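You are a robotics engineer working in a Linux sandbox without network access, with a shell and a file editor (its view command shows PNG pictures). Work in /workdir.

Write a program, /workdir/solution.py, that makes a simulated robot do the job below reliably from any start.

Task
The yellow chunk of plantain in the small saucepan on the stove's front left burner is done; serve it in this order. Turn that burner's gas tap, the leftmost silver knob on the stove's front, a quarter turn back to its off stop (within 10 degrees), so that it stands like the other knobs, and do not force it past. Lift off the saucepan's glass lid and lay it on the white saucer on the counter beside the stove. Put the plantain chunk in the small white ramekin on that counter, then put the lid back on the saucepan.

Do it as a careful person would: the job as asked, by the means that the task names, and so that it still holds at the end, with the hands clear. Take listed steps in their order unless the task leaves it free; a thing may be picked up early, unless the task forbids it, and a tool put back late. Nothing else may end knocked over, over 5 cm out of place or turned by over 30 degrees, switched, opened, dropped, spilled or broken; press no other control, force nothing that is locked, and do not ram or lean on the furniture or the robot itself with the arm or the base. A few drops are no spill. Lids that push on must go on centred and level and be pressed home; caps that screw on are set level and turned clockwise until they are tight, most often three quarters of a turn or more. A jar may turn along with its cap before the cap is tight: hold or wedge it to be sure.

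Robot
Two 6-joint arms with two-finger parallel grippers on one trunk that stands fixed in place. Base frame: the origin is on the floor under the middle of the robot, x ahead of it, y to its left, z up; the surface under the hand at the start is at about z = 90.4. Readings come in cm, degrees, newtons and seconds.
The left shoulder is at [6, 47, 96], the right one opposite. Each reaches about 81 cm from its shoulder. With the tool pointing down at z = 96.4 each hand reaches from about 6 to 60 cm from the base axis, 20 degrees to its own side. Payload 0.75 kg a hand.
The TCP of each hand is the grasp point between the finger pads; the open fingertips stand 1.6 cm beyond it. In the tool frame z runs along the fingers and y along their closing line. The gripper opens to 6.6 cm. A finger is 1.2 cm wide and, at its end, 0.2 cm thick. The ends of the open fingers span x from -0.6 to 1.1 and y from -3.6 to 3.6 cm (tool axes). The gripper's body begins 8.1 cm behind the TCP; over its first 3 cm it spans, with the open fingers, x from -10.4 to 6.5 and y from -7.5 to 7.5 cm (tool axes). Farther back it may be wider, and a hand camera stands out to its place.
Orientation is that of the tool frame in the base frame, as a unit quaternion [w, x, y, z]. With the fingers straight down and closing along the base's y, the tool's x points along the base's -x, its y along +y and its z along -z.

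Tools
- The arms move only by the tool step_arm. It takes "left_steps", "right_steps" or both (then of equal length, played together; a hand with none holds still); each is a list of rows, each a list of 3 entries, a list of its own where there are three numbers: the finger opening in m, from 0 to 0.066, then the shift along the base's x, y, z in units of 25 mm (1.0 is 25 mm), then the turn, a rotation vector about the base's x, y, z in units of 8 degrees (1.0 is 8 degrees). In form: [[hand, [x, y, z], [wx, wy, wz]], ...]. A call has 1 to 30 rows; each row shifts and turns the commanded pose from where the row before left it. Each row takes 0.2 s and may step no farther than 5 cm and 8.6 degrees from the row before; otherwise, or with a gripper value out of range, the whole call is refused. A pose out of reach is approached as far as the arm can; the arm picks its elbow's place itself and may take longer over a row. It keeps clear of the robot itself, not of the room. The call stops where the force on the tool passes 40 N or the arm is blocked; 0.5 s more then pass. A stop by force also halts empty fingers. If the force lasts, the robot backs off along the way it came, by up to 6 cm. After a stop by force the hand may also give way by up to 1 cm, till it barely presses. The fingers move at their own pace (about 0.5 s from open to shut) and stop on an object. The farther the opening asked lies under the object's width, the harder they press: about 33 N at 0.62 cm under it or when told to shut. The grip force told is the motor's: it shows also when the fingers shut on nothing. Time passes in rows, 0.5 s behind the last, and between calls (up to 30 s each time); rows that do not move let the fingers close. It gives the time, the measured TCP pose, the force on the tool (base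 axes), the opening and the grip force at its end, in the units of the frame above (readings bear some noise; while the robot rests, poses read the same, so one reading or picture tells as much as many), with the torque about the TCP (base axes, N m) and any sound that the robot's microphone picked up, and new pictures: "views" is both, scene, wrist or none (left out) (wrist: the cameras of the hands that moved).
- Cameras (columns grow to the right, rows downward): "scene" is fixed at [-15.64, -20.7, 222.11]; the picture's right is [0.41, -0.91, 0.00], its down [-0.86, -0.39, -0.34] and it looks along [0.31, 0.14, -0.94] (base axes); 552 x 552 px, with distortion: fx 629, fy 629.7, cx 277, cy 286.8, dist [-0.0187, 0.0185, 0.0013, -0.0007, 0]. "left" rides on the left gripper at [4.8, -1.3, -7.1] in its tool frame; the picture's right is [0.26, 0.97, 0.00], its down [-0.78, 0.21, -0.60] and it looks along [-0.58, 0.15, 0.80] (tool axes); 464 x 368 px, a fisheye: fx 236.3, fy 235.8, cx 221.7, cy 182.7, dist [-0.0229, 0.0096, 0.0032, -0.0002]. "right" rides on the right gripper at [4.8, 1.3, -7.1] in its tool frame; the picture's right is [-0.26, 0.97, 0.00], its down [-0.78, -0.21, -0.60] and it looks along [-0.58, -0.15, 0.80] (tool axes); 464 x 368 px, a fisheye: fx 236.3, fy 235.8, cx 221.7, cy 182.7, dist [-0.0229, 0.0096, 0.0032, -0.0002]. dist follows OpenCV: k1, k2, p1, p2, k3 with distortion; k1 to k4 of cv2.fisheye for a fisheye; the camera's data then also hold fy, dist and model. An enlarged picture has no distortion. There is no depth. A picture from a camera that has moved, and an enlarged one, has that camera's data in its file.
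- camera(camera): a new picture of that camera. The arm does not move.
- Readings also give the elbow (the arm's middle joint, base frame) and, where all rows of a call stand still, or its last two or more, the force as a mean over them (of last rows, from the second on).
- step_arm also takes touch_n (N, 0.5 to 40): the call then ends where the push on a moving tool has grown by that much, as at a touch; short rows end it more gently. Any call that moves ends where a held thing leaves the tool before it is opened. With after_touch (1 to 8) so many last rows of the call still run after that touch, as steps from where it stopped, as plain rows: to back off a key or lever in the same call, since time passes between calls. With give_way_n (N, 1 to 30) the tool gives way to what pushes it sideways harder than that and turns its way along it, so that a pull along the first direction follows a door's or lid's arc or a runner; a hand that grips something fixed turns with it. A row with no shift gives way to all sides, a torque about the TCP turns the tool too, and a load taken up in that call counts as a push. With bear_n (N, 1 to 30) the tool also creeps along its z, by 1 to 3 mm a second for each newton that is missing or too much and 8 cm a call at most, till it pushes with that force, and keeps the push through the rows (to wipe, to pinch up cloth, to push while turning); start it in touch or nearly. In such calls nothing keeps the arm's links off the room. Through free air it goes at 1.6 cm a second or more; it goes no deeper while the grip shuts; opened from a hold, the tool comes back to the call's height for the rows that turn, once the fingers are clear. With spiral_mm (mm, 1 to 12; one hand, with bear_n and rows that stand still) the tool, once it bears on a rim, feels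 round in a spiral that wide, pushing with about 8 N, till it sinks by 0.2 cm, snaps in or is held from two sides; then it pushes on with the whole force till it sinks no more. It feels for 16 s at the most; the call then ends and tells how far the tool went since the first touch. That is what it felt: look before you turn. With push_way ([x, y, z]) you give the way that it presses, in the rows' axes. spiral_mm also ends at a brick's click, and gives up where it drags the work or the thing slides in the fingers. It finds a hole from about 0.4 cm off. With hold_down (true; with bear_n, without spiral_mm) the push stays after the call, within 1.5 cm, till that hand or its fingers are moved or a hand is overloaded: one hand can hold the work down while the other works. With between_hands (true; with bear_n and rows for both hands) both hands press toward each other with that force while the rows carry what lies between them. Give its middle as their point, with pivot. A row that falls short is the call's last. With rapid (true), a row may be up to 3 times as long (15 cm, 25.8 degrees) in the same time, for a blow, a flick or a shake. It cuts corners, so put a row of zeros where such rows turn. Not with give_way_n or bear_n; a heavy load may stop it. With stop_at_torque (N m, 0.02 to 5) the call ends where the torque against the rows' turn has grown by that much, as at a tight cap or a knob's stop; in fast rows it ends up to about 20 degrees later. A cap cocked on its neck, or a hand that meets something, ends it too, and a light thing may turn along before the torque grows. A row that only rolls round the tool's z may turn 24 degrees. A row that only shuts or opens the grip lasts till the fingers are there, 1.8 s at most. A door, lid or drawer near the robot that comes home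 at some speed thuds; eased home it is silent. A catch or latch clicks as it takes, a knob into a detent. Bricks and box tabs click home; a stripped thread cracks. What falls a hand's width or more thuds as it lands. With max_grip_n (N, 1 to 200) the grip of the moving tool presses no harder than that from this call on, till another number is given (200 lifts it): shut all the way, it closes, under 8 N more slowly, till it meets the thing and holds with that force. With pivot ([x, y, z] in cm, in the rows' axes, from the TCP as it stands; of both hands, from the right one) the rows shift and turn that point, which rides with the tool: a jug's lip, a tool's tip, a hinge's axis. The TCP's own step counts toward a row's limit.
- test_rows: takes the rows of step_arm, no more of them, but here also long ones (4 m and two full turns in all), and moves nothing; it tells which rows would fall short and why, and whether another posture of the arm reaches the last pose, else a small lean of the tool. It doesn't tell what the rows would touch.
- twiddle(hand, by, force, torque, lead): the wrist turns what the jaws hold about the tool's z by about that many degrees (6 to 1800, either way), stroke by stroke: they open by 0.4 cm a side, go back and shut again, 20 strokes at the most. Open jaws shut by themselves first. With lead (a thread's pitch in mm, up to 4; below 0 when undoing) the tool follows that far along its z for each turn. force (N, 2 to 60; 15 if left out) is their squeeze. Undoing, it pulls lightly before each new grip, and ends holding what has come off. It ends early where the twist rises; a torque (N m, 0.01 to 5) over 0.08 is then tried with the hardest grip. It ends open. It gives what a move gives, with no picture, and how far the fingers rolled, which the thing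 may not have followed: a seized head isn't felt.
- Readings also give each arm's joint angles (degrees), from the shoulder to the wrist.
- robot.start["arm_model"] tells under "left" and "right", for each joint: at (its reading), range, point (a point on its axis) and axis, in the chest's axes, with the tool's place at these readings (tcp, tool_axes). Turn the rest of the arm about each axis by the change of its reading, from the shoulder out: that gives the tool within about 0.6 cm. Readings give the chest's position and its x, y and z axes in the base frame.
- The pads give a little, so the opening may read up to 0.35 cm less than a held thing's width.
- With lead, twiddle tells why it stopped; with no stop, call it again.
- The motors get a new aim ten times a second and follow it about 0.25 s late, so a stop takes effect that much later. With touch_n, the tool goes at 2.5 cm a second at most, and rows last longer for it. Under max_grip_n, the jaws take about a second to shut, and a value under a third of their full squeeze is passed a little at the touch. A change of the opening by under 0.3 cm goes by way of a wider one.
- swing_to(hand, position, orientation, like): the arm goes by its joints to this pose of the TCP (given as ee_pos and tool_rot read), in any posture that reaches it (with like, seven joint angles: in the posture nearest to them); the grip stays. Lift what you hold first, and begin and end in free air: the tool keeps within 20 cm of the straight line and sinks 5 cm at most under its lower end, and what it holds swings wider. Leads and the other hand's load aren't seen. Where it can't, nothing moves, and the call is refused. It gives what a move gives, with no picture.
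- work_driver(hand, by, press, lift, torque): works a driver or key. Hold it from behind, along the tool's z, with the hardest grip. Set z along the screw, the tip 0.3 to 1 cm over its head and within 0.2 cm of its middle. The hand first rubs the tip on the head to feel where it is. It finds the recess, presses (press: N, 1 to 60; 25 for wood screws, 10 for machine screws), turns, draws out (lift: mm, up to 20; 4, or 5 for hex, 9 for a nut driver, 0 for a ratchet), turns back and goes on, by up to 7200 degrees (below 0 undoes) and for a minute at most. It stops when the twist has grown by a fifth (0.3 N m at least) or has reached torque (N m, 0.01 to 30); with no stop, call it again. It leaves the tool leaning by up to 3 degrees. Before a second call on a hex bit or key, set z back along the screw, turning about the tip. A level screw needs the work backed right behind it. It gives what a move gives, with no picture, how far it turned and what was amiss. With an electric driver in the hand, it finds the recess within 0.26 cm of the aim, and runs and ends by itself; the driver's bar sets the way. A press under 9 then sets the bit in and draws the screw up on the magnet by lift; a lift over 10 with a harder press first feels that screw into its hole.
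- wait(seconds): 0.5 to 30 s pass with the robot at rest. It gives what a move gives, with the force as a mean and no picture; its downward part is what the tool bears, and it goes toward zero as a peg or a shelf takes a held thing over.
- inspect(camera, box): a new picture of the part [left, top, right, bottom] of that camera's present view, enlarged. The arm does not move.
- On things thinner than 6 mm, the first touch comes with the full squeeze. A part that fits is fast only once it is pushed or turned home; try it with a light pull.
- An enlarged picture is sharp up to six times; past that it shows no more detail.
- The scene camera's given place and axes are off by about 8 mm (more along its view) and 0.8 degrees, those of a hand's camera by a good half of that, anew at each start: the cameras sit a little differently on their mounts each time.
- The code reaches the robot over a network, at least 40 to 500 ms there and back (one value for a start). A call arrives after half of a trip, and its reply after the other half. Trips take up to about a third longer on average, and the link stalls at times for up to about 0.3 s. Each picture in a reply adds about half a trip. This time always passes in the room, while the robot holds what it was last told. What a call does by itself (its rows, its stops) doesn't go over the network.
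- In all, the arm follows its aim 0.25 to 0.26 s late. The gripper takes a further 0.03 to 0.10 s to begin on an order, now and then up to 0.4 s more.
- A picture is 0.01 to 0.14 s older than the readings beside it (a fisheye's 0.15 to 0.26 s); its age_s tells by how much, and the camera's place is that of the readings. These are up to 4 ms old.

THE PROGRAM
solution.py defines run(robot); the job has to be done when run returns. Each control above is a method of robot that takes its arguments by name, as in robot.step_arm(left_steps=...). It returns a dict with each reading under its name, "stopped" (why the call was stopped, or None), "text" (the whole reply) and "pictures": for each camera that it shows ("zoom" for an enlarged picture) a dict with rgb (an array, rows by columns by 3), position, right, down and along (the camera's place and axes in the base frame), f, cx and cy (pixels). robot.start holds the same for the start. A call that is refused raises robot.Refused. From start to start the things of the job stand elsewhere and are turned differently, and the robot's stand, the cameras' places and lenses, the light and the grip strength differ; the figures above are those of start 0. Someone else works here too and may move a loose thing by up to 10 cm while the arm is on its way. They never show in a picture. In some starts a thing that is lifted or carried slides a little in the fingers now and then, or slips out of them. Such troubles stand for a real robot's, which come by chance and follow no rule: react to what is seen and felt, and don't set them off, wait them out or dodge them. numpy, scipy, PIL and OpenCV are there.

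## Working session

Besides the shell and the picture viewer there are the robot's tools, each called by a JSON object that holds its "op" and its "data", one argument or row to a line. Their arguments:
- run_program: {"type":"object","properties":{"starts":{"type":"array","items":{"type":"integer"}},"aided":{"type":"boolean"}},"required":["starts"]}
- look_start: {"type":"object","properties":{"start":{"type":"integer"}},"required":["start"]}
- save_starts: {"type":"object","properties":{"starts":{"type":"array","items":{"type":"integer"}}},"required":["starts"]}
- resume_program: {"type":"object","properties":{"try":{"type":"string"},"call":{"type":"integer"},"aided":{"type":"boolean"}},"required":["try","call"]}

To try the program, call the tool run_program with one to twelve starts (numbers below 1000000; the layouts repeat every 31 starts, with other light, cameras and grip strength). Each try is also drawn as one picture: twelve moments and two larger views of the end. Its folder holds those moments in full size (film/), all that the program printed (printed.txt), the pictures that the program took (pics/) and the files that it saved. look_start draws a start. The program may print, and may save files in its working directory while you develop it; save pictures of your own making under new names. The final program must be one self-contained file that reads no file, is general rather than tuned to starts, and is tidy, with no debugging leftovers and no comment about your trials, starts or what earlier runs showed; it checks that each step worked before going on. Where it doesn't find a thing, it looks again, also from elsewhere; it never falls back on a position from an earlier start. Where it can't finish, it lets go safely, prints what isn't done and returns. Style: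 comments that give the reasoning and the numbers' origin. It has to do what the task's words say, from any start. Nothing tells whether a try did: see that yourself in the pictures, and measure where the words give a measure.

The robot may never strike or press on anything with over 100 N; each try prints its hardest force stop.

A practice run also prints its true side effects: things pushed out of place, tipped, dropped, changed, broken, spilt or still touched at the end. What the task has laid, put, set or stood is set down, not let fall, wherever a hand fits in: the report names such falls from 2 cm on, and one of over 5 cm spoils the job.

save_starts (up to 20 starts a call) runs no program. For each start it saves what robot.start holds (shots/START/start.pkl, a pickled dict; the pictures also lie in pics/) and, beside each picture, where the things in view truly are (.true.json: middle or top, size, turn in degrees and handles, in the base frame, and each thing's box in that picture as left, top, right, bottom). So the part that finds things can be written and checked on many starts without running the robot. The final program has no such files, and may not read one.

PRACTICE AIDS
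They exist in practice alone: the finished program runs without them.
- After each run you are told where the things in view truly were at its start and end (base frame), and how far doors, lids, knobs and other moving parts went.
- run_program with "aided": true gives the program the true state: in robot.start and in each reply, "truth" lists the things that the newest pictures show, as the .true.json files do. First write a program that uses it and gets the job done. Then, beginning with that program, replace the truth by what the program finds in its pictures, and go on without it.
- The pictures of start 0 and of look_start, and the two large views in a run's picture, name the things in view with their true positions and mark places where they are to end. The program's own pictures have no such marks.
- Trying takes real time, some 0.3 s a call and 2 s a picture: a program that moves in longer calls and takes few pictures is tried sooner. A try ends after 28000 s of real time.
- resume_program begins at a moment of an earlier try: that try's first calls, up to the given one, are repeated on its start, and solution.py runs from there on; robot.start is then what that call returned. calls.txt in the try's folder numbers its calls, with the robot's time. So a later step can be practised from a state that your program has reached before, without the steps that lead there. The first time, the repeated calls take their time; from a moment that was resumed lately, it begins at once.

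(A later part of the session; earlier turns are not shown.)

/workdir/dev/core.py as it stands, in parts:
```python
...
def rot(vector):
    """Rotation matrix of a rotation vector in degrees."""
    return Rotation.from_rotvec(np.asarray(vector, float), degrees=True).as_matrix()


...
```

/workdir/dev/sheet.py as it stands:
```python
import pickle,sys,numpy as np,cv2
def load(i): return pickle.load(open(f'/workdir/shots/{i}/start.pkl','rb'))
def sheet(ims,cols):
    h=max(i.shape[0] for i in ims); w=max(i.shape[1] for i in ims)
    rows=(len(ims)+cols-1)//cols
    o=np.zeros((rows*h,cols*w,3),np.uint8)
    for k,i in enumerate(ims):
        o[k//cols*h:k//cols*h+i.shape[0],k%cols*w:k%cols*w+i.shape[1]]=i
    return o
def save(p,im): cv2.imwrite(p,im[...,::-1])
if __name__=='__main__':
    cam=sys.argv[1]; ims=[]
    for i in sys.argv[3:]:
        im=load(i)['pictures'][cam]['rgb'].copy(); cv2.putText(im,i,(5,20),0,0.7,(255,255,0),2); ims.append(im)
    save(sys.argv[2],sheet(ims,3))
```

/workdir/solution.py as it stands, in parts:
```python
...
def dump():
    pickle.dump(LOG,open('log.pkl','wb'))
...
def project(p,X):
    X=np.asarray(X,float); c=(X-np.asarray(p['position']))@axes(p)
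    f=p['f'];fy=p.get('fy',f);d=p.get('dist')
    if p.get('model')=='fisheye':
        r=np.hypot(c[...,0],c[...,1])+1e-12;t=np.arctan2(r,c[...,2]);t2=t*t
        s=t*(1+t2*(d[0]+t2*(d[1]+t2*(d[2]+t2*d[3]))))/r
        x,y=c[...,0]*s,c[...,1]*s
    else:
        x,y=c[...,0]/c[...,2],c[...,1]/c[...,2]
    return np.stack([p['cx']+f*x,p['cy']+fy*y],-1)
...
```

View /workdir/dev/a.png

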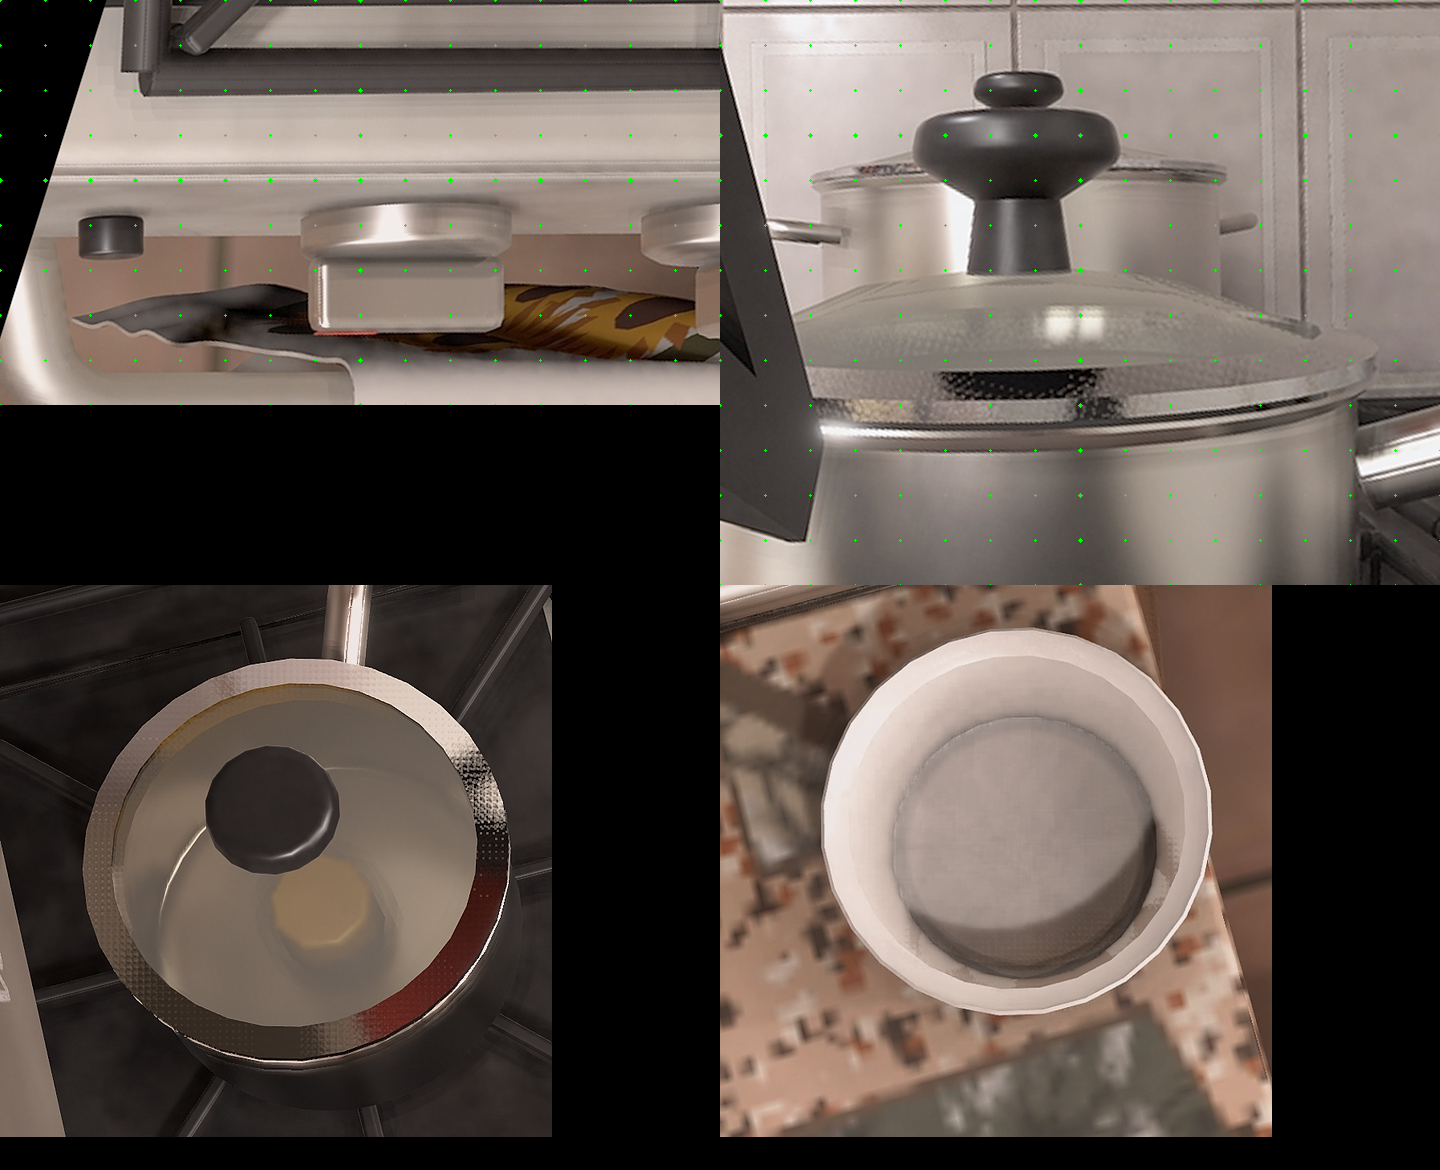

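```bash
cd /workdir
mkdir -p src; cat > src/10_base.py <<'E'
import copy

import cv2
import numpy as np
from scipy.ndimage import map_coordinates
from scipy.optimize import least_squares
from scipy.spatial.transform import Rotation

AHEAD, LEFT, UP = np.eye(3)
FINGERS_DOWN = np.diag([-1.0, 1.0, -1.0])

# Robot: from its description and from arm_model.
OPEN = 6.6            # widest opening
TIP = np.array([0.3, 0.0, 1.6])   # middle of the fingertips' end, tool frame
HAND_LENGTH = 20.0    # wrist joint to TCP
WRIST_REACH = 59.6    # upper arm 30.6 plus forearm 30.0, less 1 to keep the elbow bent


class Failed(Exception):
    """A step could not be finished."""


# ---------------------------------------------------------------- geometry

def rot(vector):
    """Rotation matrix of a rotation vector in degrees."""
    return Rotation.from_rotvec(np.asarray(vector, float), degrees=True).as_matrix()


def rotvec(matrix):
    return Rotation.from_matrix(matrix).as_rotvec(degrees=True)


def from_quat(q):
    return Rotation.from_quat([q[1], q[2], q[3], q[0]]).as_matrix()


def norm(vector):
    return float(np.linalg.norm(vector))


def unit(vectors):
    return vectors / (np.linalg.norm(vectors, axis=-1, keepdims=True) + 1e-12)


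def at_height(point, z):
    return np.array([point[0], point[1], z], float)


def apart(a, b):
    """Distance of two points as seen from above."""
    return norm(np.subtract(a[:2], b[:2]))


def slanted(tilt, heading=0.0):
    """Tool axes that lean `tilt` degrees forward of straight down, fingers closing level."""
    return rot(heading * UP) @ rot(-tilt * LEFT) @ FINGERS_DOWN


# ---------------------------------------------------------------- pictures

class View:
    """A picture with its camera model; maps between base-frame points and pixels."""

    def __init__(self, picture):
        self.rgb = picture["rgb"]
        self.size = np.array(self.rgb.shape[1::-1])
        self.focal = np.array([picture["f"], picture.get("fy", picture["f"])])
        self.centre = np.array([picture["cx"], picture["cy"]])
        self.fisheye = picture.get("model") == "fisheye"
        k = np.asarray(picture.get("dist", np.zeros(4)), float)
        # The scene lens's tangential terms shift a pixel by under 0.5 px and are left out.
        self.poly = [k[3], k[2], k[1], k[0], 1] if self.fisheye else [k[1], k[0], 1]
        self.pos = np.array(picture["position"], float)
        u, _, v = np.linalg.svd(np.array([picture["right"], picture["down"], picture["along"]]).T)
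        self.axes = u @ v
        self.tcp = None
        self.smooth = cv2.GaussianBlur(self.rgb.astype(np.float32), (0, 0), 0.8)
        self.grey = self.smooth.mean(2)
        self.log = np.log(self.grey + 12)   # 12 grey levels keep the grain of black parts down

    def turned(self, turn):
        """This view if the hand were turned about its TCP by the rotation vector `turn`."""
        view, matrix = copy.copy(self), rot(turn)
        view.pos, view.axes = self.tcp + matrix @ (self.pos - self.tcp), matrix @ self.axes
        return view

    def project(self, points):
        c = (np.asarray(points, float) - self.pos) @ self.axes
        side = np.hypot(c[..., 0], c[..., 1]) + 1e-9
        t = np.arctan2(side, c[..., 2]) if self.fisheye else side / np.maximum(c[..., 2], 1e-3)
        radius = t * np.polyval(self.poly, np.minimum(t * t, 2.0))
        return self.centre + self.focal * c[..., :2] * (radius / side)[..., None]

    def ray(self, pixels):
        xy = (np.asarray(pixels, float) - self.centre) / self.focal
        t = radius = np.linalg.norm(xy, axis=-1) + 1e-9
        for _ in range(6):
            t = radius / np.polyval(self.poly, t * t)
        angle = t if self.fisheye else np.arctan(t)
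        c = np.concatenate([xy * (np.sin(angle) / radius)[..., None], np.cos(angle)[..., None]], -1)
        return c @ self.axes.T

    def on_level(self, pixels, z):
        """Where the pixels' rays meet the level plane at height z."""
        rays = self.ray(pixels)
        return self.pos + rays * ((z - self.pos[2]) / np.minimum(rays[..., 2:], -1e-3))

    def scale(self, point):
        """Pixels per cm at a point."""
        return self.focal[0] / norm(point - self.pos)

    def inside(self, pixels, margin=2):
        return np.all((pixels >= margin) & (pixels < self.size - 1 - margin), axis=-1)


def sample(image, pixels):
    return map_coordinates(image, [pixels[..., 1], pixels[..., 0]], order=1, mode="nearest")


def outline_pixels(view, points, tangents):
    """Pixels of an outline's points, and the outline's normals in the picture."""
    pixels = view.project(points)
    t = unit(view.project(points + 0.01 * tangents) - pixels)
    return pixels, np.stack([t[..., 1], -t[..., 0]], -1)


def nearest_edges(view, image, pixels, normals, reach, least, signed=True):
    """The steepest rise of `image` within `reach` pixels along each normal, to a part of a pixel."""
    steps = np.arange(-reach, reach + 0.01, 0.25)
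    slope = np.gradient(sample(image, pixels[:, None] + steps[:, None] * normals[:, None]), 0.25, axis=1)
    slope = np.maximum(slope, 0) if signed else np.abs(slope)
    best, rows, near = slope.argmax(1), np.arange(len(pixels)), np.arange(-4, 5)
    weight = slope[rows[:, None], np.clip(best[:, None] + near, 0, len(steps) - 1)]
    offset = steps[best] + 0.25 * (weight @ near) / (weight.sum(1) + 1e-6)
    good = (slope[rows, best] > least) & view.inside(pixels) & (best > 0) & (best < len(steps) - 1)
    return pixels + offset[:, None] * normals, good


def blobs(mask, least):
    """Connected patches of a mask, each as an array of (column, row)."""
    count, labels, stats, _ = cv2.connectedComponentsWithStats(mask.astype(np.uint8))
    found = []
    for i in range(1, count):
        x, y, w, h, area = stats[i]
        if area >= least:
            found.append(np.argwhere(labels[y:y + h, x:x + w] == i)[:, ::-1] + np.array([x, y], float))
    return found


def finger_outline(width):
    """The three straight edges of each finger that its camera sees, in the tool frame.

    They were triangulated from pictures of the fingers at several openings.
    """
    points, tangents = [], []
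    for side in (-1, 1):
        y = width / 2
        for start, way, span, count, sense in (
                ((0.8, y + 0.17, 1.6), (0.21, 0.415, -1), (0.2, 2.6), 14, 1),
                ((0.8, y - 0.02, 1.6), (-1, 0, 0), (0.15, 0.85), 8, -1),
                ((-0.2, y - 0.02, 1.6), (-0.345, 0.093, -1), (0.2, 4.5), 14, -1)):
            start, way = np.array([start, way]) * [1, side, 1]
            points.append(start + np.linspace(*span, count)[:, None] * way)
            tangents.append(np.tile(way * sense * side, (count, 1)))
    return np.concatenate(points), np.concatenate(tangents)


def fit_mount(view, width):
    """How far a hand camera (view in the tool frame) sits off its given place, and the share of edges that fit."""
    points, tangents = finger_outline(width)
    grid = np.arange(-2.2, 2.21, 0.12)   # over four times the stated error of the mount
    shifts = np.stack(np.meshgrid(grid, grid, grid[::2]), -1).reshape(-1, 3) @ view.axes.T
    _, normals = outline_pixels(view, points, tangents)
    pixels, step = view.project(points - shifts[:, None]), 4 * normals
    contrast = sample(view.log, pixels + step) - sample(view.log, pixels - step)
    shift = shifts[np.clip(contrast, -0.3, 0.6).mean(1).argmax()]
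    for reach in (6, 4, 3):
        pixels, normals = outline_pixels(view, points - shift, tangents)
        edges, good = nearest_edges(view, view.grey, pixels, normals, reach, 2.0)
        if good.sum() < 20:
            return shift, 0.0
        fit = least_squares(lambda s: ((view.project(points - s) - edges) * normals).sum(1)[good],
                            shift, loss="soft_l1", f_scale=0.5)
        shift = fit.x
    return shift, np.sum(np.abs(fit.fun) < 1.5) / len(points)


E
cat > src/20_arm.py <<'E'
# ---------------------------------------------------------------- arm

class Arm:
    """One arm with its camera.

    Places are kept in this arm's own readings, so its errors of place cancel out.
    `skew` is the turn from the tool's read orientation to its true one, as last seen.
    """

    def __init__(self, robot, side):
        self.robot, self.side, self.reading = robot, side, robot.start
        self.shoulder = np.array(robot.start["chest position"]) + robot.start["arm_model"][side]["point"][1]
        self.home = self.pos
        self.opening = OPEN
        self.skew = np.zeros(3)
        view = View(robot.start["pictures"][side])
        self.mount_pos = self.read_axes.T @ (view.pos - self.pos)
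        self.mount_axes = self.read_axes.T @ view.axes
        self.calibrated = False

    @property
    def pos(self):
        return np.array(self.reading[self.side + "_ee_pos"])

    @property
    def read_axes(self):
        return from_quat(self.reading[self.side + "_tool_rot"])

    @property
    def axes(self):
        return rot(self.skew) @ self.read_axes

    @property
    def width(self):
        return self.reading[self.side + "_grip_width"]

    def play(self, shifts, turns, **options):
        """Play rows (cm, degrees); returns why they were stopped, or None."""
        rows = [[self.opening / 100, (np.asarray(s) / 2.5).tolist(), (np.asarray(t) / 8).tolist()]
                for s, t in zip(shifts, turns)]
        for first in range(0, len(rows), 30):
            self.reading = self.robot.step_arm(**{self.side + "_steps": rows[first:first + 30]}, **options)
            if self.reading["stopped"]:
                return self.reading["stopped"]
        return None

    def shift(self, shift, turn=(0, 0, 0), pace=2.5, **options):
        """Move by a given amount, at most `pace` cm and three times as many degrees a row, easing in and out."""
        count = max(1, int(np.ceil(max(norm(shift) / pace, norm(turn) / min(3 * pace, 7.5)))))
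        share = np.ones(count) if count < 3 else np.r_[0.4, np.ones(count - 1), 0.5, 0.2]
        share = share[:, None] / share.sum()
        return self.play(share * np.asarray(shift), share * np.asarray(turn), **options)

    def go(self, pos, axes=None, pace=2.5, within=None):
        """Move through free air to a true pose; with `within` (cm), take out the lag of the soft joints."""
        axes = self.axes if axes is None else axes
        for _ in range(6 if within else 1):
            stopped = self.shift(pos - self.pos, rotvec(axes @ self.axes.T), pace)
            if stopped:
                raise Failed(f"the {self.side} arm was stopped: {stopped}")
            if not within or (norm(pos - self.pos) < within and norm(rotvec(axes @ self.axes.T)) < 1.2):
                break

    def grip(self, opening, **options):
        """Set the opening and wait for the fingers; returns the width they reach."""
        self.opening = float(np.clip(opening, 0, OPEN))
        self.play(np.zeros((3, 3)), np.zeros((3, 3)), **options)
        return self.width

    def look(self, box=None):
        """A picture of the hand camera (enlarged to `box`), placed by the readings and the last seen skew."""
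        if box is None:
            view = View(self.robot.camera(camera=self.side)["pictures"][self.side])
        else:
            view = View(self.robot.inspect(camera=self.side, box=box)["pictures"]["zoom"])
        view.tcp = self.pos
        view.pos, view.axes = self.pos + self.axes @ self.mount_pos, self.axes @ self.mount_axes
        return view

    def calibrate(self):
        """Find the camera's true place on the hand from the open fingers; needs a light background."""
        if not self.calibrated:
            view = self.look([100, 60, 340, 300])   # holds both fingertips wherever the camera sits
            view.pos, view.axes = self.mount_pos, self.mount_axes
            shift, share = fit_mount(view, self.width)
            trace("mount", self.side, shift, share)
            if share > 0.6:
                self.mount_pos, self.calibrated = self.mount_pos + shift, True
        return self.calibrated


E
cat > src/30_tap.py <<'E'
# ---------------------------------------------------------------- gas tap

# The stove's front panel leans back 10 degrees. Columns: out of it, to the left, up along it.
PANEL = np.array([[-0.985, 0, 0.174], [0, 1, 0], [0.174, 0, 0.985]]).T
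PANEL_OUT = PANEL[:, 0]
# Measured sizes of the stove, from the point where the tap's axis meets the panel (PANEL axes).
TAP_HEIGHT = 85.2                             # that point above the floor
POINTER = np.array([2.55, 0.0, 1.32])         # middle of a knob's red mark when it is off
NEXT_KNOBS = (-7.5, -17.6)                    # the two knobs to its right
SPARK = np.array([0.4, 6.4, -0.17])           # middle of the black spark button
BAR_DEPTH = 1.5    # fingertips here lie between the skirt (0.8) and the bar's face (2.55)
TAP_TILT = 40      # any flatter and the hand nears the robot's own deck, 2 cm under the knobs


def red_marks(view):
    """Middle and direction of each red pointer; the counter's brown specks have more green than blue."""
    r, g, b = np.moveaxis(view.smooth, 2, 0)
    mask = (r - np.maximum(g, b) > 0.38 * (view.grey + 10)) & (np.abs(g - b) < 0.3 * (r - g))
    marks = []
    for blob in blobs(mask, 4):
        spread, ways = np.linalg.eigh(np.cov(blob.T))
        if spread[1] > 2.5 * spread[0]:
            marks.append((blob.mean(0), ways[:, 1], len(blob)))
    return sorted(marks, key=lambda mark: -mark[2])[:10]


def dark_spots(view):
    """Middles of compact dark spots with a light surround."""
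    surround = cv2.morphologyEx(view.grey, cv2.MORPH_CLOSE, np.ones((37, 37)))   # wider than the button ever looks
    return [blob.mean(0) for blob in blobs(view.grey < 0.5 * surround, 30)
            if len(blob) > 0.6 * np.prod(np.ptp(blob, axis=0) + 1) and np.linalg.cond(np.cov(blob.T)) < 3]


def tap_landmarks(pivot, angle):
    """The tap's pointer, a point just beyond it, the spark button and the next knobs' pointers."""
    turn = rot([-angle, 0, 0])
    points = [turn @ POINTER, turn @ (POINTER + [0, 0, 0.1]), SPARK]
    return pivot + np.array(points + [POINTER + [0, y, 0] for y in NEXT_KNOBS]) @ PANEL.T


def see_tap(arm, pivot=None, angle=90.0, doubt=1.0):
    """Fit the tap's place and angle, and the hand's skew, to the pointers and the spark button.

    The tap is the knob between the button and the next knob. `doubt` (cm) is how far
    `pivot` may be off. Returns (pivot, angle) or None.
    """
    view = arm.look()
    marks, spots = red_marks(view), dark_spots(view)
    best_cost, best = 14.0, None
    for mark, way, _ in marks:
        guess = view.on_level(mark, TAP_HEIGHT + 0.4) - PANEL @ rot([-angle, 0, 0]) @ POINTER if pivot is None else pivot
        expected = view.project(tap_landmarks(guess, angle))
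        leeway = 3.5 * view.scale(guess)
        if norm(expected[0] - mark) > leeway * max(1.0, doubt):
            continue
        expected += mark - expected[0]
        for spot in (s for s in spots if norm(s - expected[2]) < leeway):
            for other in (m[0] for m in marks if norm(m[0] - expected[3]) < leeway):

                def misfit(x):
                    pixels = view.turned(x[3:6]).project(tap_landmarks(x[:3], x[6]))
                    along = unit(pixels[1] - pixels[0])
                    slant = np.degrees(along[0] * way[1] - along[1] * way[0])
                    return np.r_[(pixels[[0, 2, 3]] - [mark, spot, other]).ravel() / 0.6, slant / 2.5,
                                 (x[:3] - guess) / (10.0 if pivot is None else doubt), (x[2] - TAP_HEIGHT) / 1.0,
                                 (x[3:6] + arm.skew) / 4.0, x[3:6] / (2.0 + 2 * doubt), (x[6] - angle) / 45]

                fit = least_squares(misfit, np.r_[guess, 0, 0, 0, angle])
                if fit.cost < best_cost:
                    best_cost, best = fit.cost, fit.x
    trace("tap", best, best_cost, len(marks), len(spots))
    if best is None:
        return None
    arm.skew = rotvec(rot(best[3:6]) @ rot(arm.skew))
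    return best[:3], best[6]


def tap_pose(pivot, tips, roll=0.0, back=0.0):
    """TCP and axes that put the fingertips at `tips` (PANEL axes), all turned by `roll` about the tap's axis."""
    turn = rot(roll * PANEL_OUT)
    axes = turn @ slanted(TAP_TILT)
    return pivot + turn @ PANEL @ tips - axes @ (TIP + [0, 0, back]), axes


def find_tap(arm):
    """Look along the stove's front from above the gap before it, then from closer by."""
    for sideways in (6, 16, -4, 26):
        arm.go(np.array([20.0, max(arm.home[1] + sideways, -38.0), 114.0]), slanted(15))
        arm.go(at_height(arm.pos, 103.0), slanted(25))
        seen = see_tap(arm, doubt=3.0)
        if seen:
            break
        arm.go(at_height(arm.pos, 114.0), slanted(15))
    else:
        raise Failed("the gas tap was not found")
    pivot, angle = seen
    for back in (8.0, 6.0, 10.0):
        arm.go(*tap_pose(pivot, [BAR_DEPTH, 0, 0], back=back))
        if arm.calibrate():
            seen = see_tap(arm, pivot, angle, 2.0)
            if seen:
                return seen
    raise Failed("the gas tap was not recognised from close by")


def aim_at_tap(arm, pivot, angle, tips, roll):
    """Bring the fingertips to 2 cm short of `tips`, checking by sight on the way."""
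    for back in (3.5, 2.0):
        arm.go(*tap_pose(pivot, tips, roll, back), pace=1.5, within=0.25)
        pivot, angle = see_tap(arm, pivot, angle, 0.5) or (pivot, angle)
    arm.go(*tap_pose(pivot, tips, roll, 2.0), within=0.12)
    return pivot


def tip_tap(arm, pivot, angle):
    """Press the bar's right end down with shut fingers, which turns the tap about 55 degrees.

    A pinch on the level bar would need the hand on its side, where the deck is in the way.
    """
    tips = rot([90 - angle, 0, 0]) @ [BAR_DEPTH, -1.4, 1.6]   # 0.7 clear of the bar, 0.7 in from its end
    arm.grip(0)
    pivot = aim_at_tap(arm, pivot, angle, tips, 0)
    arm.go(*tap_pose(pivot, tips), pace=0.5, within=0.15)
    stroke = PANEL @ ([BAR_DEPTH, -1.25, -0.75] - tips)
    trace("push", arm.shift(stroke, pace=0.3), arm.pos - tap_pose(pivot, tips)[0] - stroke)
    arm.shift(PANEL @ [0.3, -0.4, 0.3], pace=0.5)   # off the bar before drawing back
    arm.go(*tap_pose(pivot, [BAR_DEPTH, -1.0, 0], back=5.0), pace=1.0)
    return pivot


def twist_tap(arm, pivot, angle):
    """Pinch the bar and swing the hand about the tap's axis until the bar stands upright."""
    roll = float(np.clip(angle, 0, 35))   # farther round, the hand's side nears the deck
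    tips = [BAR_DEPTH, 0, -0.2]
    arm.grip(3.4)
    pivot = aim_at_tap(arm, pivot, angle, tips, roll)
    arm.go(*tap_pose(pivot, tips, roll), pace=0.5, within=0.15)
    trace("pinch", arm.grip(0, max_grip_n=20))
    trace("pinch", arm.grip(0))
    # The swing ends at upright and not beyond, so the stop is never leant on.
    trace("twist", arm.shift(np.zeros(3), -roll * PANEL_OUT, pace=1.0, pivot=(pivot - arm.pos).tolist()), arm.width, arm.reading["text"])
    arm.grip(3.0)
    arm.shift(-5.0 * arm.axes[:, 2], pace=1.0)
    return pivot


def turn_off_tap(arm):
    """Turn the tap off and see that it is; returns where its axis meets the panel."""
    pivot, angle = find_tap(arm)
    for _ in range(6):
        if angle < 4:   # well inside the 10 degrees allowed; the sight is good to about 2
            break
        pivot = (tip_tap if angle > 55 else twist_tap)(arm, pivot, angle)
        expected = 35.0 if angle > 55 else 0.0
        arm.grip(OPEN)
        for back in (5.0, 8.0, 6.5):
            arm.go(*tap_pose(pivot, [BAR_DEPTH, 0, 0], back=back))
            seen = see_tap(arm, pivot, expected, 0.5)
            if seen:
                pivot, angle = seen
                break
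        else:
            raise Failed("the gas tap could not be seen after turning it")
    arm.go(*tap_pose(pivot, [BAR_DEPTH, 0, 0], back=12.0))
    arm.go(at_height(arm.pos, 112.0), slanted(25))
    if angle > 9:
        raise Failed(f"the gas tap still stands at {angle:.0f} degrees")
    return pivot


E
cat > src/90_run.py <<'E'
def run(robot):
    arm = Arm(robot, "right")
    turn_off_tap(arm)
E
cat > dev/rec.py <<'E'

import pickle as _pickle, sys as _sys, traceback as _tb, builtins as _b
np.set_printoptions(precision=2, suppress=True, linewidth=200)
_LOG=[]; _TXT=[]
def trace(*a):
    s=' '.join(('%.2f'%x if isinstance(x,float) else str(x)) for x in a)
    _TXT.append('#%d '%(len(_LOG)-1)+s)
class _Rec:
    def __init__(s,r): s._r=r; s.start=r.start; s.Refused=r.Refused; _LOG.append(('start',{},r.start,''))
    def __getattr__(s,n):
        f=getattr(s._r,n)
        def g(**k):
            who='>'.join(x.name for x in _tb.extract_stack()[:-1] if x.filename==_tb.extract_stack()[-1].filename and x.name not in('run','_run','<module>'))
            r=f(**k); _LOG.append((n,k,r,who))
            if r.get('stopped'): trace('STOP',r['stopped'],who)
            for l in r['text'].split('\n'):
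                if 'sound' in l or 'heard' in l: trace('SOUND',l)
            return r
        return g
_run=run
_VIEWS=[]
_vi=View.__init__
def _vinit(s,p): _vi(s,p); _VIEWS.append((len(_LOG)-1,s))
View.__init__=_vinit
def run(robot):
    try: _run(_Rec(robot))
    except Exception:
        trace('EXC',_tb.format_exc()); raise
    finally:
        open('trace.txt','w').write('\n'.join(_TXT)+'\n')
        _pickle.dump(_LOG,open('log.pkl','wb'))
        _pickle.dump([(i,{k:x for k,x in v.__dict__.items() if k not in('rgb','smooth','grey','log') and np.size(x)<5000}) for i,v in _VIEWS],open('views.pkl','wb'))
E
cat > dev/build.sh <<'E'
#!/bin/bash
cd /workdir; cat src/*.py > dev/prog.py
if [ "$1" = dev ]; then cat dev/prog.py $2 dev/rec.py > solution.py; else python3 dev/strip.py dev/prog.py > solution.py; fi
printf '\ndef trace(*a):\n    if VERBOSE: print(*[round(float(x),2) if isinstance(x,float) else x for x in a])\nVERBOSE=True\nnp.set_printoptions(precision=2, suppress=True, linewidth=200)\n' >> dev/prog.py
python3 -m py_compile solution.py
E
chmod +x dev/build.sh; dev/build.sh dev
```

```text
(no output)
```

{"op": "run_program", "data": {
  "starts": [0,12]
}}

```text
start 0: the program ran to its end; ended at 54 s after 38 calls; force stops 0; side effects: none; picture: runs/007_start0/film.png
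truly, at the start (base frame, cm): front left burner knob middle [28.1, -27.4, 85.4], turned to 90.0 degrees (shut 0.0, open 160.0); saucepan lid middle [43.5, -30.8, 103.0], turned -90.0 degrees; saucer middle [54.6, -3.6, 90.9], turned 97.0 degrees; fried plantain chunk middle [43.5, -30.8, 95.3], turned -90.0 degrees; ramekin middle [36.9, -1.3, 92.5], turned 55.0 degrees; saucepan middle [41.1, -36.7, 97.5], turned -112.0 degrees; stew pot lid middle [47.5, -59.0, 104.3], turned -90.0 degrees; oven knob middle [28.1, -45.0, 85.4], turned to 0.0 degrees (shut 0.0, open 210.0); back left burner knob middle [28.1, -34.9, 85.4], turned to 0.0 degrees (shut 0.0, open 160.0); stew pot middle [47.5, -59.0, 97.7], turned -30.0 degrees; back right burner knob middle [28.1, -54.8, 85.4], turned to 0.0 degrees (shut 0.0, open 160.0); spark button middle [28.5, -21.0, 85.1], slid to -0.0 (shut 0.0, open 0.4); front right burner knob middle [28.1, -62.6, 85.4], turned to 0.0 degrees (shut 0.0, open 160.0); tall pot lid middle [68.5, -31.8, 108.0], turned -90.0 degrees; tall pot middle [68.5, -31.8, 99.6], turned -70.0 degrees
truly, at the end (base frame, cm): front left burner knob middle [28.1, -27.4, 85.4], turned to -0.0 degrees (shut 0.0, open 160.0); saucepan lid middle [43.5, -30.8, 103.0], turned -90.0 degrees; saucer middle [54.6, -3.6, 90.9], turned 97.0 degrees; fried plantain chunk middle [43.5, -30.8, 95.3], turned -90.0 degrees; ramekin middle [36.9, -1.3, 92.5], turned 55.0 degrees; saucepan middle [41.1, -36.7, 97.5], turned -112.0 degrees; spark button middle [28.5, -21.0, 85.1], slid to -0.0 (shut 0.0, open 0.4); back left burner knob middle [28.1, -34.9, 85.4], turned to 0.0 degrees (shut 0.0, open 160.0); oven knob middle [28.1, -45.0, 85.4], turned to 0.0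 degrees (shut 0.0, open 210.0); back right burner knob middle [28.1, -54.8, 85.4], turned to 0.0 degrees (shut 0.0, open 160.0); stew pot lid middle [47.5, -59.0, 104.3], turned -90.0 degrees
truly, parts that move: front left burner knob turns from 0 (shut) to 160 (open) degrees: 90 at the start, -0 to 90 on the way, -0 at the end; oven knob turns from 0 (shut) to 210 (open) degrees: 0 at the start, 0 to 0 on the way, 0 at the end; back left burner knob turns from 0 (shut) to 160 (open) degrees: 0 at the start, 0 to 0 on the way, 0 at the end; back right burner knob turns from 0 (shut) to 160 (open) degrees: 0 at the start, 0 to 0 on the way, 0 at the end; spark button slides from 0 (shut) to 4 (open) mm: -0 at the start, -0 to -0 on the way, -0 at the end; front right burner knob turns from 0 (shut) to 160 (open) degrees: 0 at the start, 0 to 0 on the way, 0 at the end; oven door turns from 0 (shut) to 88 (open) degrees: -0 at the start, -0 to -0 on the way, -0 at the end

start 12: the program crashed; ended at 73 s after 50 calls; force stops 1, the hardest at 46 N; side effects: stove front left knob is still touched; picture: runs/007_start12/film.png
truly, at the start (base frame, cm): front left burner knob middle [28.1, -37.4, 85.4], turned to 90.0 degrees (shut 0.0, open 160.0); saucepan lid middle [43.5, -40.8, 103.0], turned -90.0 degrees; saucer middle [56.3, -7.4, 90.9], turned 100.0 degrees; fried plantain chunk middle [43.5, -40.8, 95.3], turned -90.0 degrees; ramekin middle [39.2, -8.5, 92.5], turned -120.0 degrees; saucepan middle [41.1, -46.7, 97.5], turned -112.0 degrees; stew pot lid middle [47.5, -69.0, 104.3], turned -90.0 degrees; back left burner knob middle [28.1, -44.9, 85.4], turned to 0.0 degrees (shut 0.0, open 160.0); oven knob middle [28.1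, -55.0, 85.4], turned to 0.0 degrees (shut 0.0, open 210.0); stew pot middle [47.5, -69.0, 97.7], turned -30.0 degrees; spark button middle [28.5, -31.0, 85.1], slid to -0.0 (shut 0.0, open 0.4); back right burner knob middle [28.1, -64.8, 85.4], turned to 0.0 degrees (shut 0.0, open 160.0); tall pot lid middle [68.5, -41.8, 108.0], turned -90.0 degrees; front right burner knob middle [28.1, -72.6, 85.4], turned to 0.0 degrees (shut 0.0, open 160.0); tall pot middle [68.5, -41.8, 99.6], turned -70.0 degrees
truly, at the end (base frame, cm): front left burner knob middle [28.1, -37.4, 85.4], turned to 0.4 degrees (shut 0.0, open 160.0); saucepan lid middle [43.5, -40.8, 103.0], turned -90.0 degrees; saucer middle [56.3, -7.4, 90.9], turned 100.0 degrees; fried plantain chunk middle [43.5, -40.8, 95.3], turned -90.0 degrees; ramekin middle [39.2, -8.5, 92.5], turned -120.0 degrees; spark button middle [28.5, -31.0, 85.1], slid to -0.0 (shut 0.0, open 0.4); back left burner knob middle [28.1, -44.9, 85.4], turned to 0.0 degrees (shut 0.0, open 160.0); oven knob middle [28.1, -55.0, 85.4], turned to 0.0 degrees (shut 0.0, open 210.0); saucepan middle [41.1, -46.7, 97.5], turned -112.0 degrees; sunflower tea towel middle [23.9, -52.2, 64.9], its own corners [[23.0, -37.5, 49.8], [22.5, -65.0, 48.6], [25.2, -66.4, 54.4], [24.6, -38.9, 53.1]], 6% lying open; back right burner knob middle [28.1, -64.8, 85.4], turned to 0.0 degrees (shut 0.0, open 160.0); front right burner knob middle [28.1, -72.6, 85.4], turned to 0.0 degrees (shut 0.0, open 160.0); oven door middle [30.1, -54.2, 55.6], turned to -0.0 degrees (shut 0.0, open 88.0); stew pot middle [47.5, -69.0, 97.7], turned -30.0 degrees; stew pot lid middle [47.5, -69.0, 104.3], turned -90.0 degrees; tall pot middle [68.5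, -41.8, 99.6], turned -70.0 degrees
truly, parts that move: front left burner knob turns from 0 (shut) to 160 (open) degrees: 90 at the start, -0 to 90 on the way, 0.4 at the end; back left burner knob turns from 0 (shut) to 160 (open) degrees: 0 at the start, 0 to 0 on the way, 0 at the end; oven knob turns from 0 (shut) to 210 (open) degrees: 0 at the start, 0 to 0 on the way, 0 at the end; spark button slides from 0 (shut) to 4 (open) mm: -0 at the start, -0 to -0 on the way, -0 at the end; back right burner knob turns from 0 (shut) to 160 (open) degrees: 0 at the start, 0 to 0 on the way, 0 at the end; front right burner knob turns from 0 (shut) to 160 (open) degrees: 0 at the start, 0 to 0 on the way, 0 at the end; oven door turns from 0 (shut) to 88 (open) degrees: -0 at the start, -0 to -0 on the way, -0 at the end
Traceback (most recent call last):
  File "solution.py", line 478, in run
    try: _run(_Rec(robot))
         ~~~~^^^^^^^^^^^^^
  File "solution.py", line 452, in run
    turn_off_tap(arm)
    ~~~~~~~~~~~~^^^^^
  File "solution.py", line 432, in turn_off_tap
    pivot = (tip_tap if angle > 55 else twist_tap)(arm, pivot, angle)
  File "solution.py", line 416, in twist_tap
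    arm.go(*tap_pose(pivot, tips, roll), pace=0.5, within=0.15)
    ~~~~~~^^^^^^^^^^^^^^^^^^^^^^^^^^^^^^^^^^^^^^^^^^^^^^^^^^^^^
  File "solution.py", line 248, in go
    raise Failed(f"the {self.side} arm was stopped: {stopped}")
<run_path>.Failed: the right arm was stopped: stopped in row 1 (right hand): the force on the tool passed its limit at 46 N (the readings are from after the stop); the commanded pose is now the measured one
```

```bash
cd /workdir; cat > dev/lg.py <<'E'
import sys,pickle; sys.path.insert(0,'/workdir/dev')
import numpy as np,cv2,glob
from sheet import sheet,save
np.set_printoptions(precision=2,suppress=True,linewidth=200)
def log(run): return pickle.load(open(f'/workdir/runs/{run}/log.pkl','rb'))
def rows(run,a=0,b=999):
    for i,(n,k,r,who) in enumerate(log(run)):
        if not a<=i<=b or n not in('step_arm',): continue
        h='right' if 'right_steps' in k else 'left';S=k[h+'_steps'];d=np.sum([s[1] for s in S],0)*2.5;w=np.sum([s[2] for s in S],0)*8
        print(i,h[0],'>'.join(who.split('>')[-4:-1]).replace('>shift','').replace('>play',''),'d',d,'w%.0f'%np.linalg.norm(w),'p',r[h+'_ee_pos'],'F',r[h+'_wrist_force'],'g',r[h+'_grip_width'],r[h+'_grasp_force'],(r['stopped'] or '')[:60])
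def pics(run,idx=None,cols=4,scale=1.0,out='/workdir/dev/a.png'):
    ims=[]
    for i,(n,k,r,who) in enumerate(log(run)):
        if idx and i not in idx: continue
        for c,p in (r.get('pictures') or {}).items():
            im=cv2.resize(p['rgb'],None,fx=scale,fy=scale,interpolation=cv2.INTER_AREA);cv2.putText(im,f'{i} '+'>'.join(who.split('>')[-3:-1]),(5,15),0,0.45,(255,255,0),1);ims.append(im)
    save(out,sheet(ims,cols))
if __name__=='__main__':
    if sys.argv[1]=='rows': rows(sys.argv[2],*map(int,sys.argv[3:]))
    else: pics(sys.argv[2],[int(x) for x in sys.argv[5:]],int(sys.argv[3]),float(sys.argv[4]))
E
cut -c1-150 runs/007_start0/trace.txt | grep -v '^\(left\|right\|chest\)'; cut -c1-150 runs/007_start12/trace.txt | grep '^#'; python3 dev/lg.py rows 007_start12 18; python3 dev/lg.py pics 007_start12 4 0.8 $(grep ' tap ' runs/007_start12/trace.txt | cut -d' ' -f1 | tr -d '#')
```

```text
#3 tap [ 29.   -27.17  85.39  -2.32   1.23  -0.35  91.37] 0.42 4 2
#5 mount right [ 0.21 -0.04  0.38] 0.83
#6 tap [ 28.44 -26.8   85.13   0.74  -0.95  -0.14  89.93] 0.18 3 5
#9 tap [ 28.42 -26.86  85.09   0.04   0.07  -0.17  89.55] 0.13 3 4
#11 tap [ 28.41 -26.82  85.08   0.02  -0.01   0.17  89.65] 0.10 3 3
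#14 push None [ 0.04  0.02 -0.03]
#19 tap [ 28.33 -26.96  85.    -0.02   0.55  -0.39  16.75] 0.36 4 6
#22 tap [ 28.52 -26.9   85.06  -0.    -1.28   0.24  16.5 ] 0.35 3 4
#25 tap None 14.00 3 2
#29 pinch 0.89
#30 pinch 0.89
#31 twist None 0.89 time: 42.2
#36 tap [ 28.47 -26.87  85.08   0.08   0.48   0.12  -0.44] 0.11 3 6
#3 tap [ 30.01 -38.03  85.82  -1.38   1.79   0.66  89.95] 0.47 3 4
#5 mount right [0.4  0.34 0.19] 0.93
#6 tap [ 29.15 -36.7   85.58   0.04   0.07  -1.17  89.42] 0.81 3 3
#9 tap [ 29.03 -36.62  85.46   0.46  -0.82  -0.52  90.37] 0.28 3 2
#11 tap [ 28.98 -36.62  85.43  -0.03  -0.13  -0.05  90.2 ] 0.16 3 3
#14 push None [ 0.05 -0.72 -0.23]
#19 tap [ 28.96 -36.67  85.42  -0.38   0.91  -0.1   29.08] 0.38 3 3
#23 tap None 14.00 2 3
#26 tap None 14.00 2 3
#29 pinch 0.88
#30 pinch 0.88
#31 twist None 0.88 time: 46.8
#36 tap [ 29.04 -36.57  85.46   0.05  -0.5    0.12   5.85] 0.23 3 3
#39 tap [ 28.93 -36.5   85.42  -0.08  -0.17  -0.19   5.56] 0.22 3 3
#43 tap [ 28.9  -36.44  85.34   0.14  -0.44  -0.27   5.29] 0.18 2 5
#50 STOP stopped in row 1 (right hand): the force on the tool passed its limit at 46 N (the readings are from after the stop); the commanded pose is n
#50 EXC Traceback (most recent call last):
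18 r turn_off_tap>go d [0.18 1.29 0.21] w0 p [23.4, -36.63, 91.09] F [-0.8, -11.4, -2.3] g 6.59 0.0 
20 r turn_off_tap>twist_tap>grip d [0. 0. 0.] w0 p [23.51, -36.48, 91.21] F [-2.3, -9.1, 1.3] g 3.4 0.1 
21 r aim_at_tap>go d [ 0.81  1.42 -2.04] w30 p [24.31, -35.12, 89.23] F [-0.2, -10.2, 0.4] g 3.4 0.0 
22 r aim_at_tap>go d [ 0.01  0.06 -0.06] w2 p [24.39, -35.02, 89.24] F [0.7, -7.8, 3.2] g 3.4 0.0 
24 r aim_at_tap>go d [ 0.92 -0.51 -1.1 ] w0 p [25.29, -35.13, 88.41] F [-1.1, 2.3, 8.4] g 3.4 0.1 
25 r aim_at_tap>go d [ 0.02 -0.4  -0.27] w1 p [25.32, -35.47, 88.23] F [-2.0, 3.0, 6.4] g 3.4 0.0 
27 r aim_at_tap>go d [-0.01 -0.06 -0.09] w0 p [25.35, -35.56, 88.07] F [-2.7, 2.2, 7.6] g 3.4 0.1 
28 r twist_tap>go d [ 1.27 -0.6  -1.3 ] w0 p [26.64, -36.25, 86.69] F [-2.1, -0.2, 7.4] g 3.4 0.1 
29 r turn_off_tap>twist_tap>grip d [0. 0. 0.] w0 p [26.52, -35.85, 86.43] F [-4.7, 5.2, -0.2] g 0.88 21.7 
30 r turn_off_tap>twist_tap>grip d [0. 0. 0.] w0 p [26.52, -35.85, 86.43] F [-4.5, 5.0, 0.5] g 0.88 22.4 
31 r turn_off_tap>twist_tap d [0. 0. 0.] w29 p [26.35, -36.4, 86.52] F [-10.7, 15.7, 0.1] g 0.88 21.5 
32 r turn_off_tap>twist_tap>grip d [0. 0. 0.] w0 p [26.31, -36.51, 86.46] F [-3.6, 0.8, 0.1] g 2.99 0.0 
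33 r turn_off_tap>twist_tap d [-3.15  0.04  3.88] w0 p [23.37, -37.1, 90.25] F [3.9, 2.0, -13.1] g 2.99 0.0 
34 r turn_off_tap>grip d [0. 0. 0.] w0 p [23.3, -37.07, 90.32] F [4.2, 0.9, -8.4] g 6.59 0.0 
35 r turn_off_tap>go d [0.17 0.4  0.61] w1 p [23.47, -36.74, 90.88] F [-1.7, 3.4, -9.1] g 6.59 0.1 
37 r turn_off_tap>twist_tap>grip d [0. 0. 0.] w0 p [23.45, -36.56, 91.08] F [3.2, -1.4, -4.5] g 3.4 0.0 
38 r aim_at_tap>go d [ 1.02  0.33 -1.48] w6 p [24.51, -36.34, 89.75] F [-7.9, -8.2, 0.9] g 3.4 0.0 
40 r aim_at_tap>go d [ 0.82  0.08 -1.32] w0 p [25.43, -36.1, 88.64] F [-6.1, -4.2, 3.9] g 3.4 0.1 
41 r aim_at_tap>go d [-0.1  -0.16 -0.21] w0 p [25.5, -36.02, 88.58] F [-1.7, -0.1, 8.3] g 3.4 0.1 
42 r aim_at_tap>go d [-0.17 -0.24 -0.15] w0 p [25.39, -36.29, 88.22] F [0.2, 7.3, -0.4] g 3.4 0.1 
44 r aim_at_tap>go d [-0.09  0.09  0.12] w0 p [25.09, -36.2, 88.16] F [6.0, 6.8, -3.4] g 3.4 0.0 
45 r aim_at_tap>go d [0.21 0.   0.18] w0 p [25.25, -36.46, 88.16] F [0.9, 5.7, -8.2] g 3.4 0.0 
46 r aim_at_tap>go d [0.05 0.26 0.18] w1 p [25.25, -36.33, 88.22] F [-1.7, 6.2, -7.6] g 3.4 0.0 
47 r aim_at_tap>go d [0.05 0.13 0.12] w0 p [25.32, -36.19, 88.39] F [0.8, -6.0, -3.3] g 3.4 0.0 
48 r twist_tap>go d [ 1.27 -0.14 -1.58] w1 p [26.62, -36.17, 87.26] F [-14.2, -3.3, 12.0] g 3.44 2.8 
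49 r twist_tap>go d [-0.03 -0.16 -0.45] w1 p [26.63, -36.2, 87.14] F [-23.0, -6.2, 23.7] g 3.53 5.7 
50 r twist_tap>go d [-0.04 -0.13 -0.33] w1 p [26.55, -36.28, 86.73] F [-3.8, 6.6, -4.1] g 3.81 7.2 stopped in row 1 (right hand): the force on the tool passed 
```

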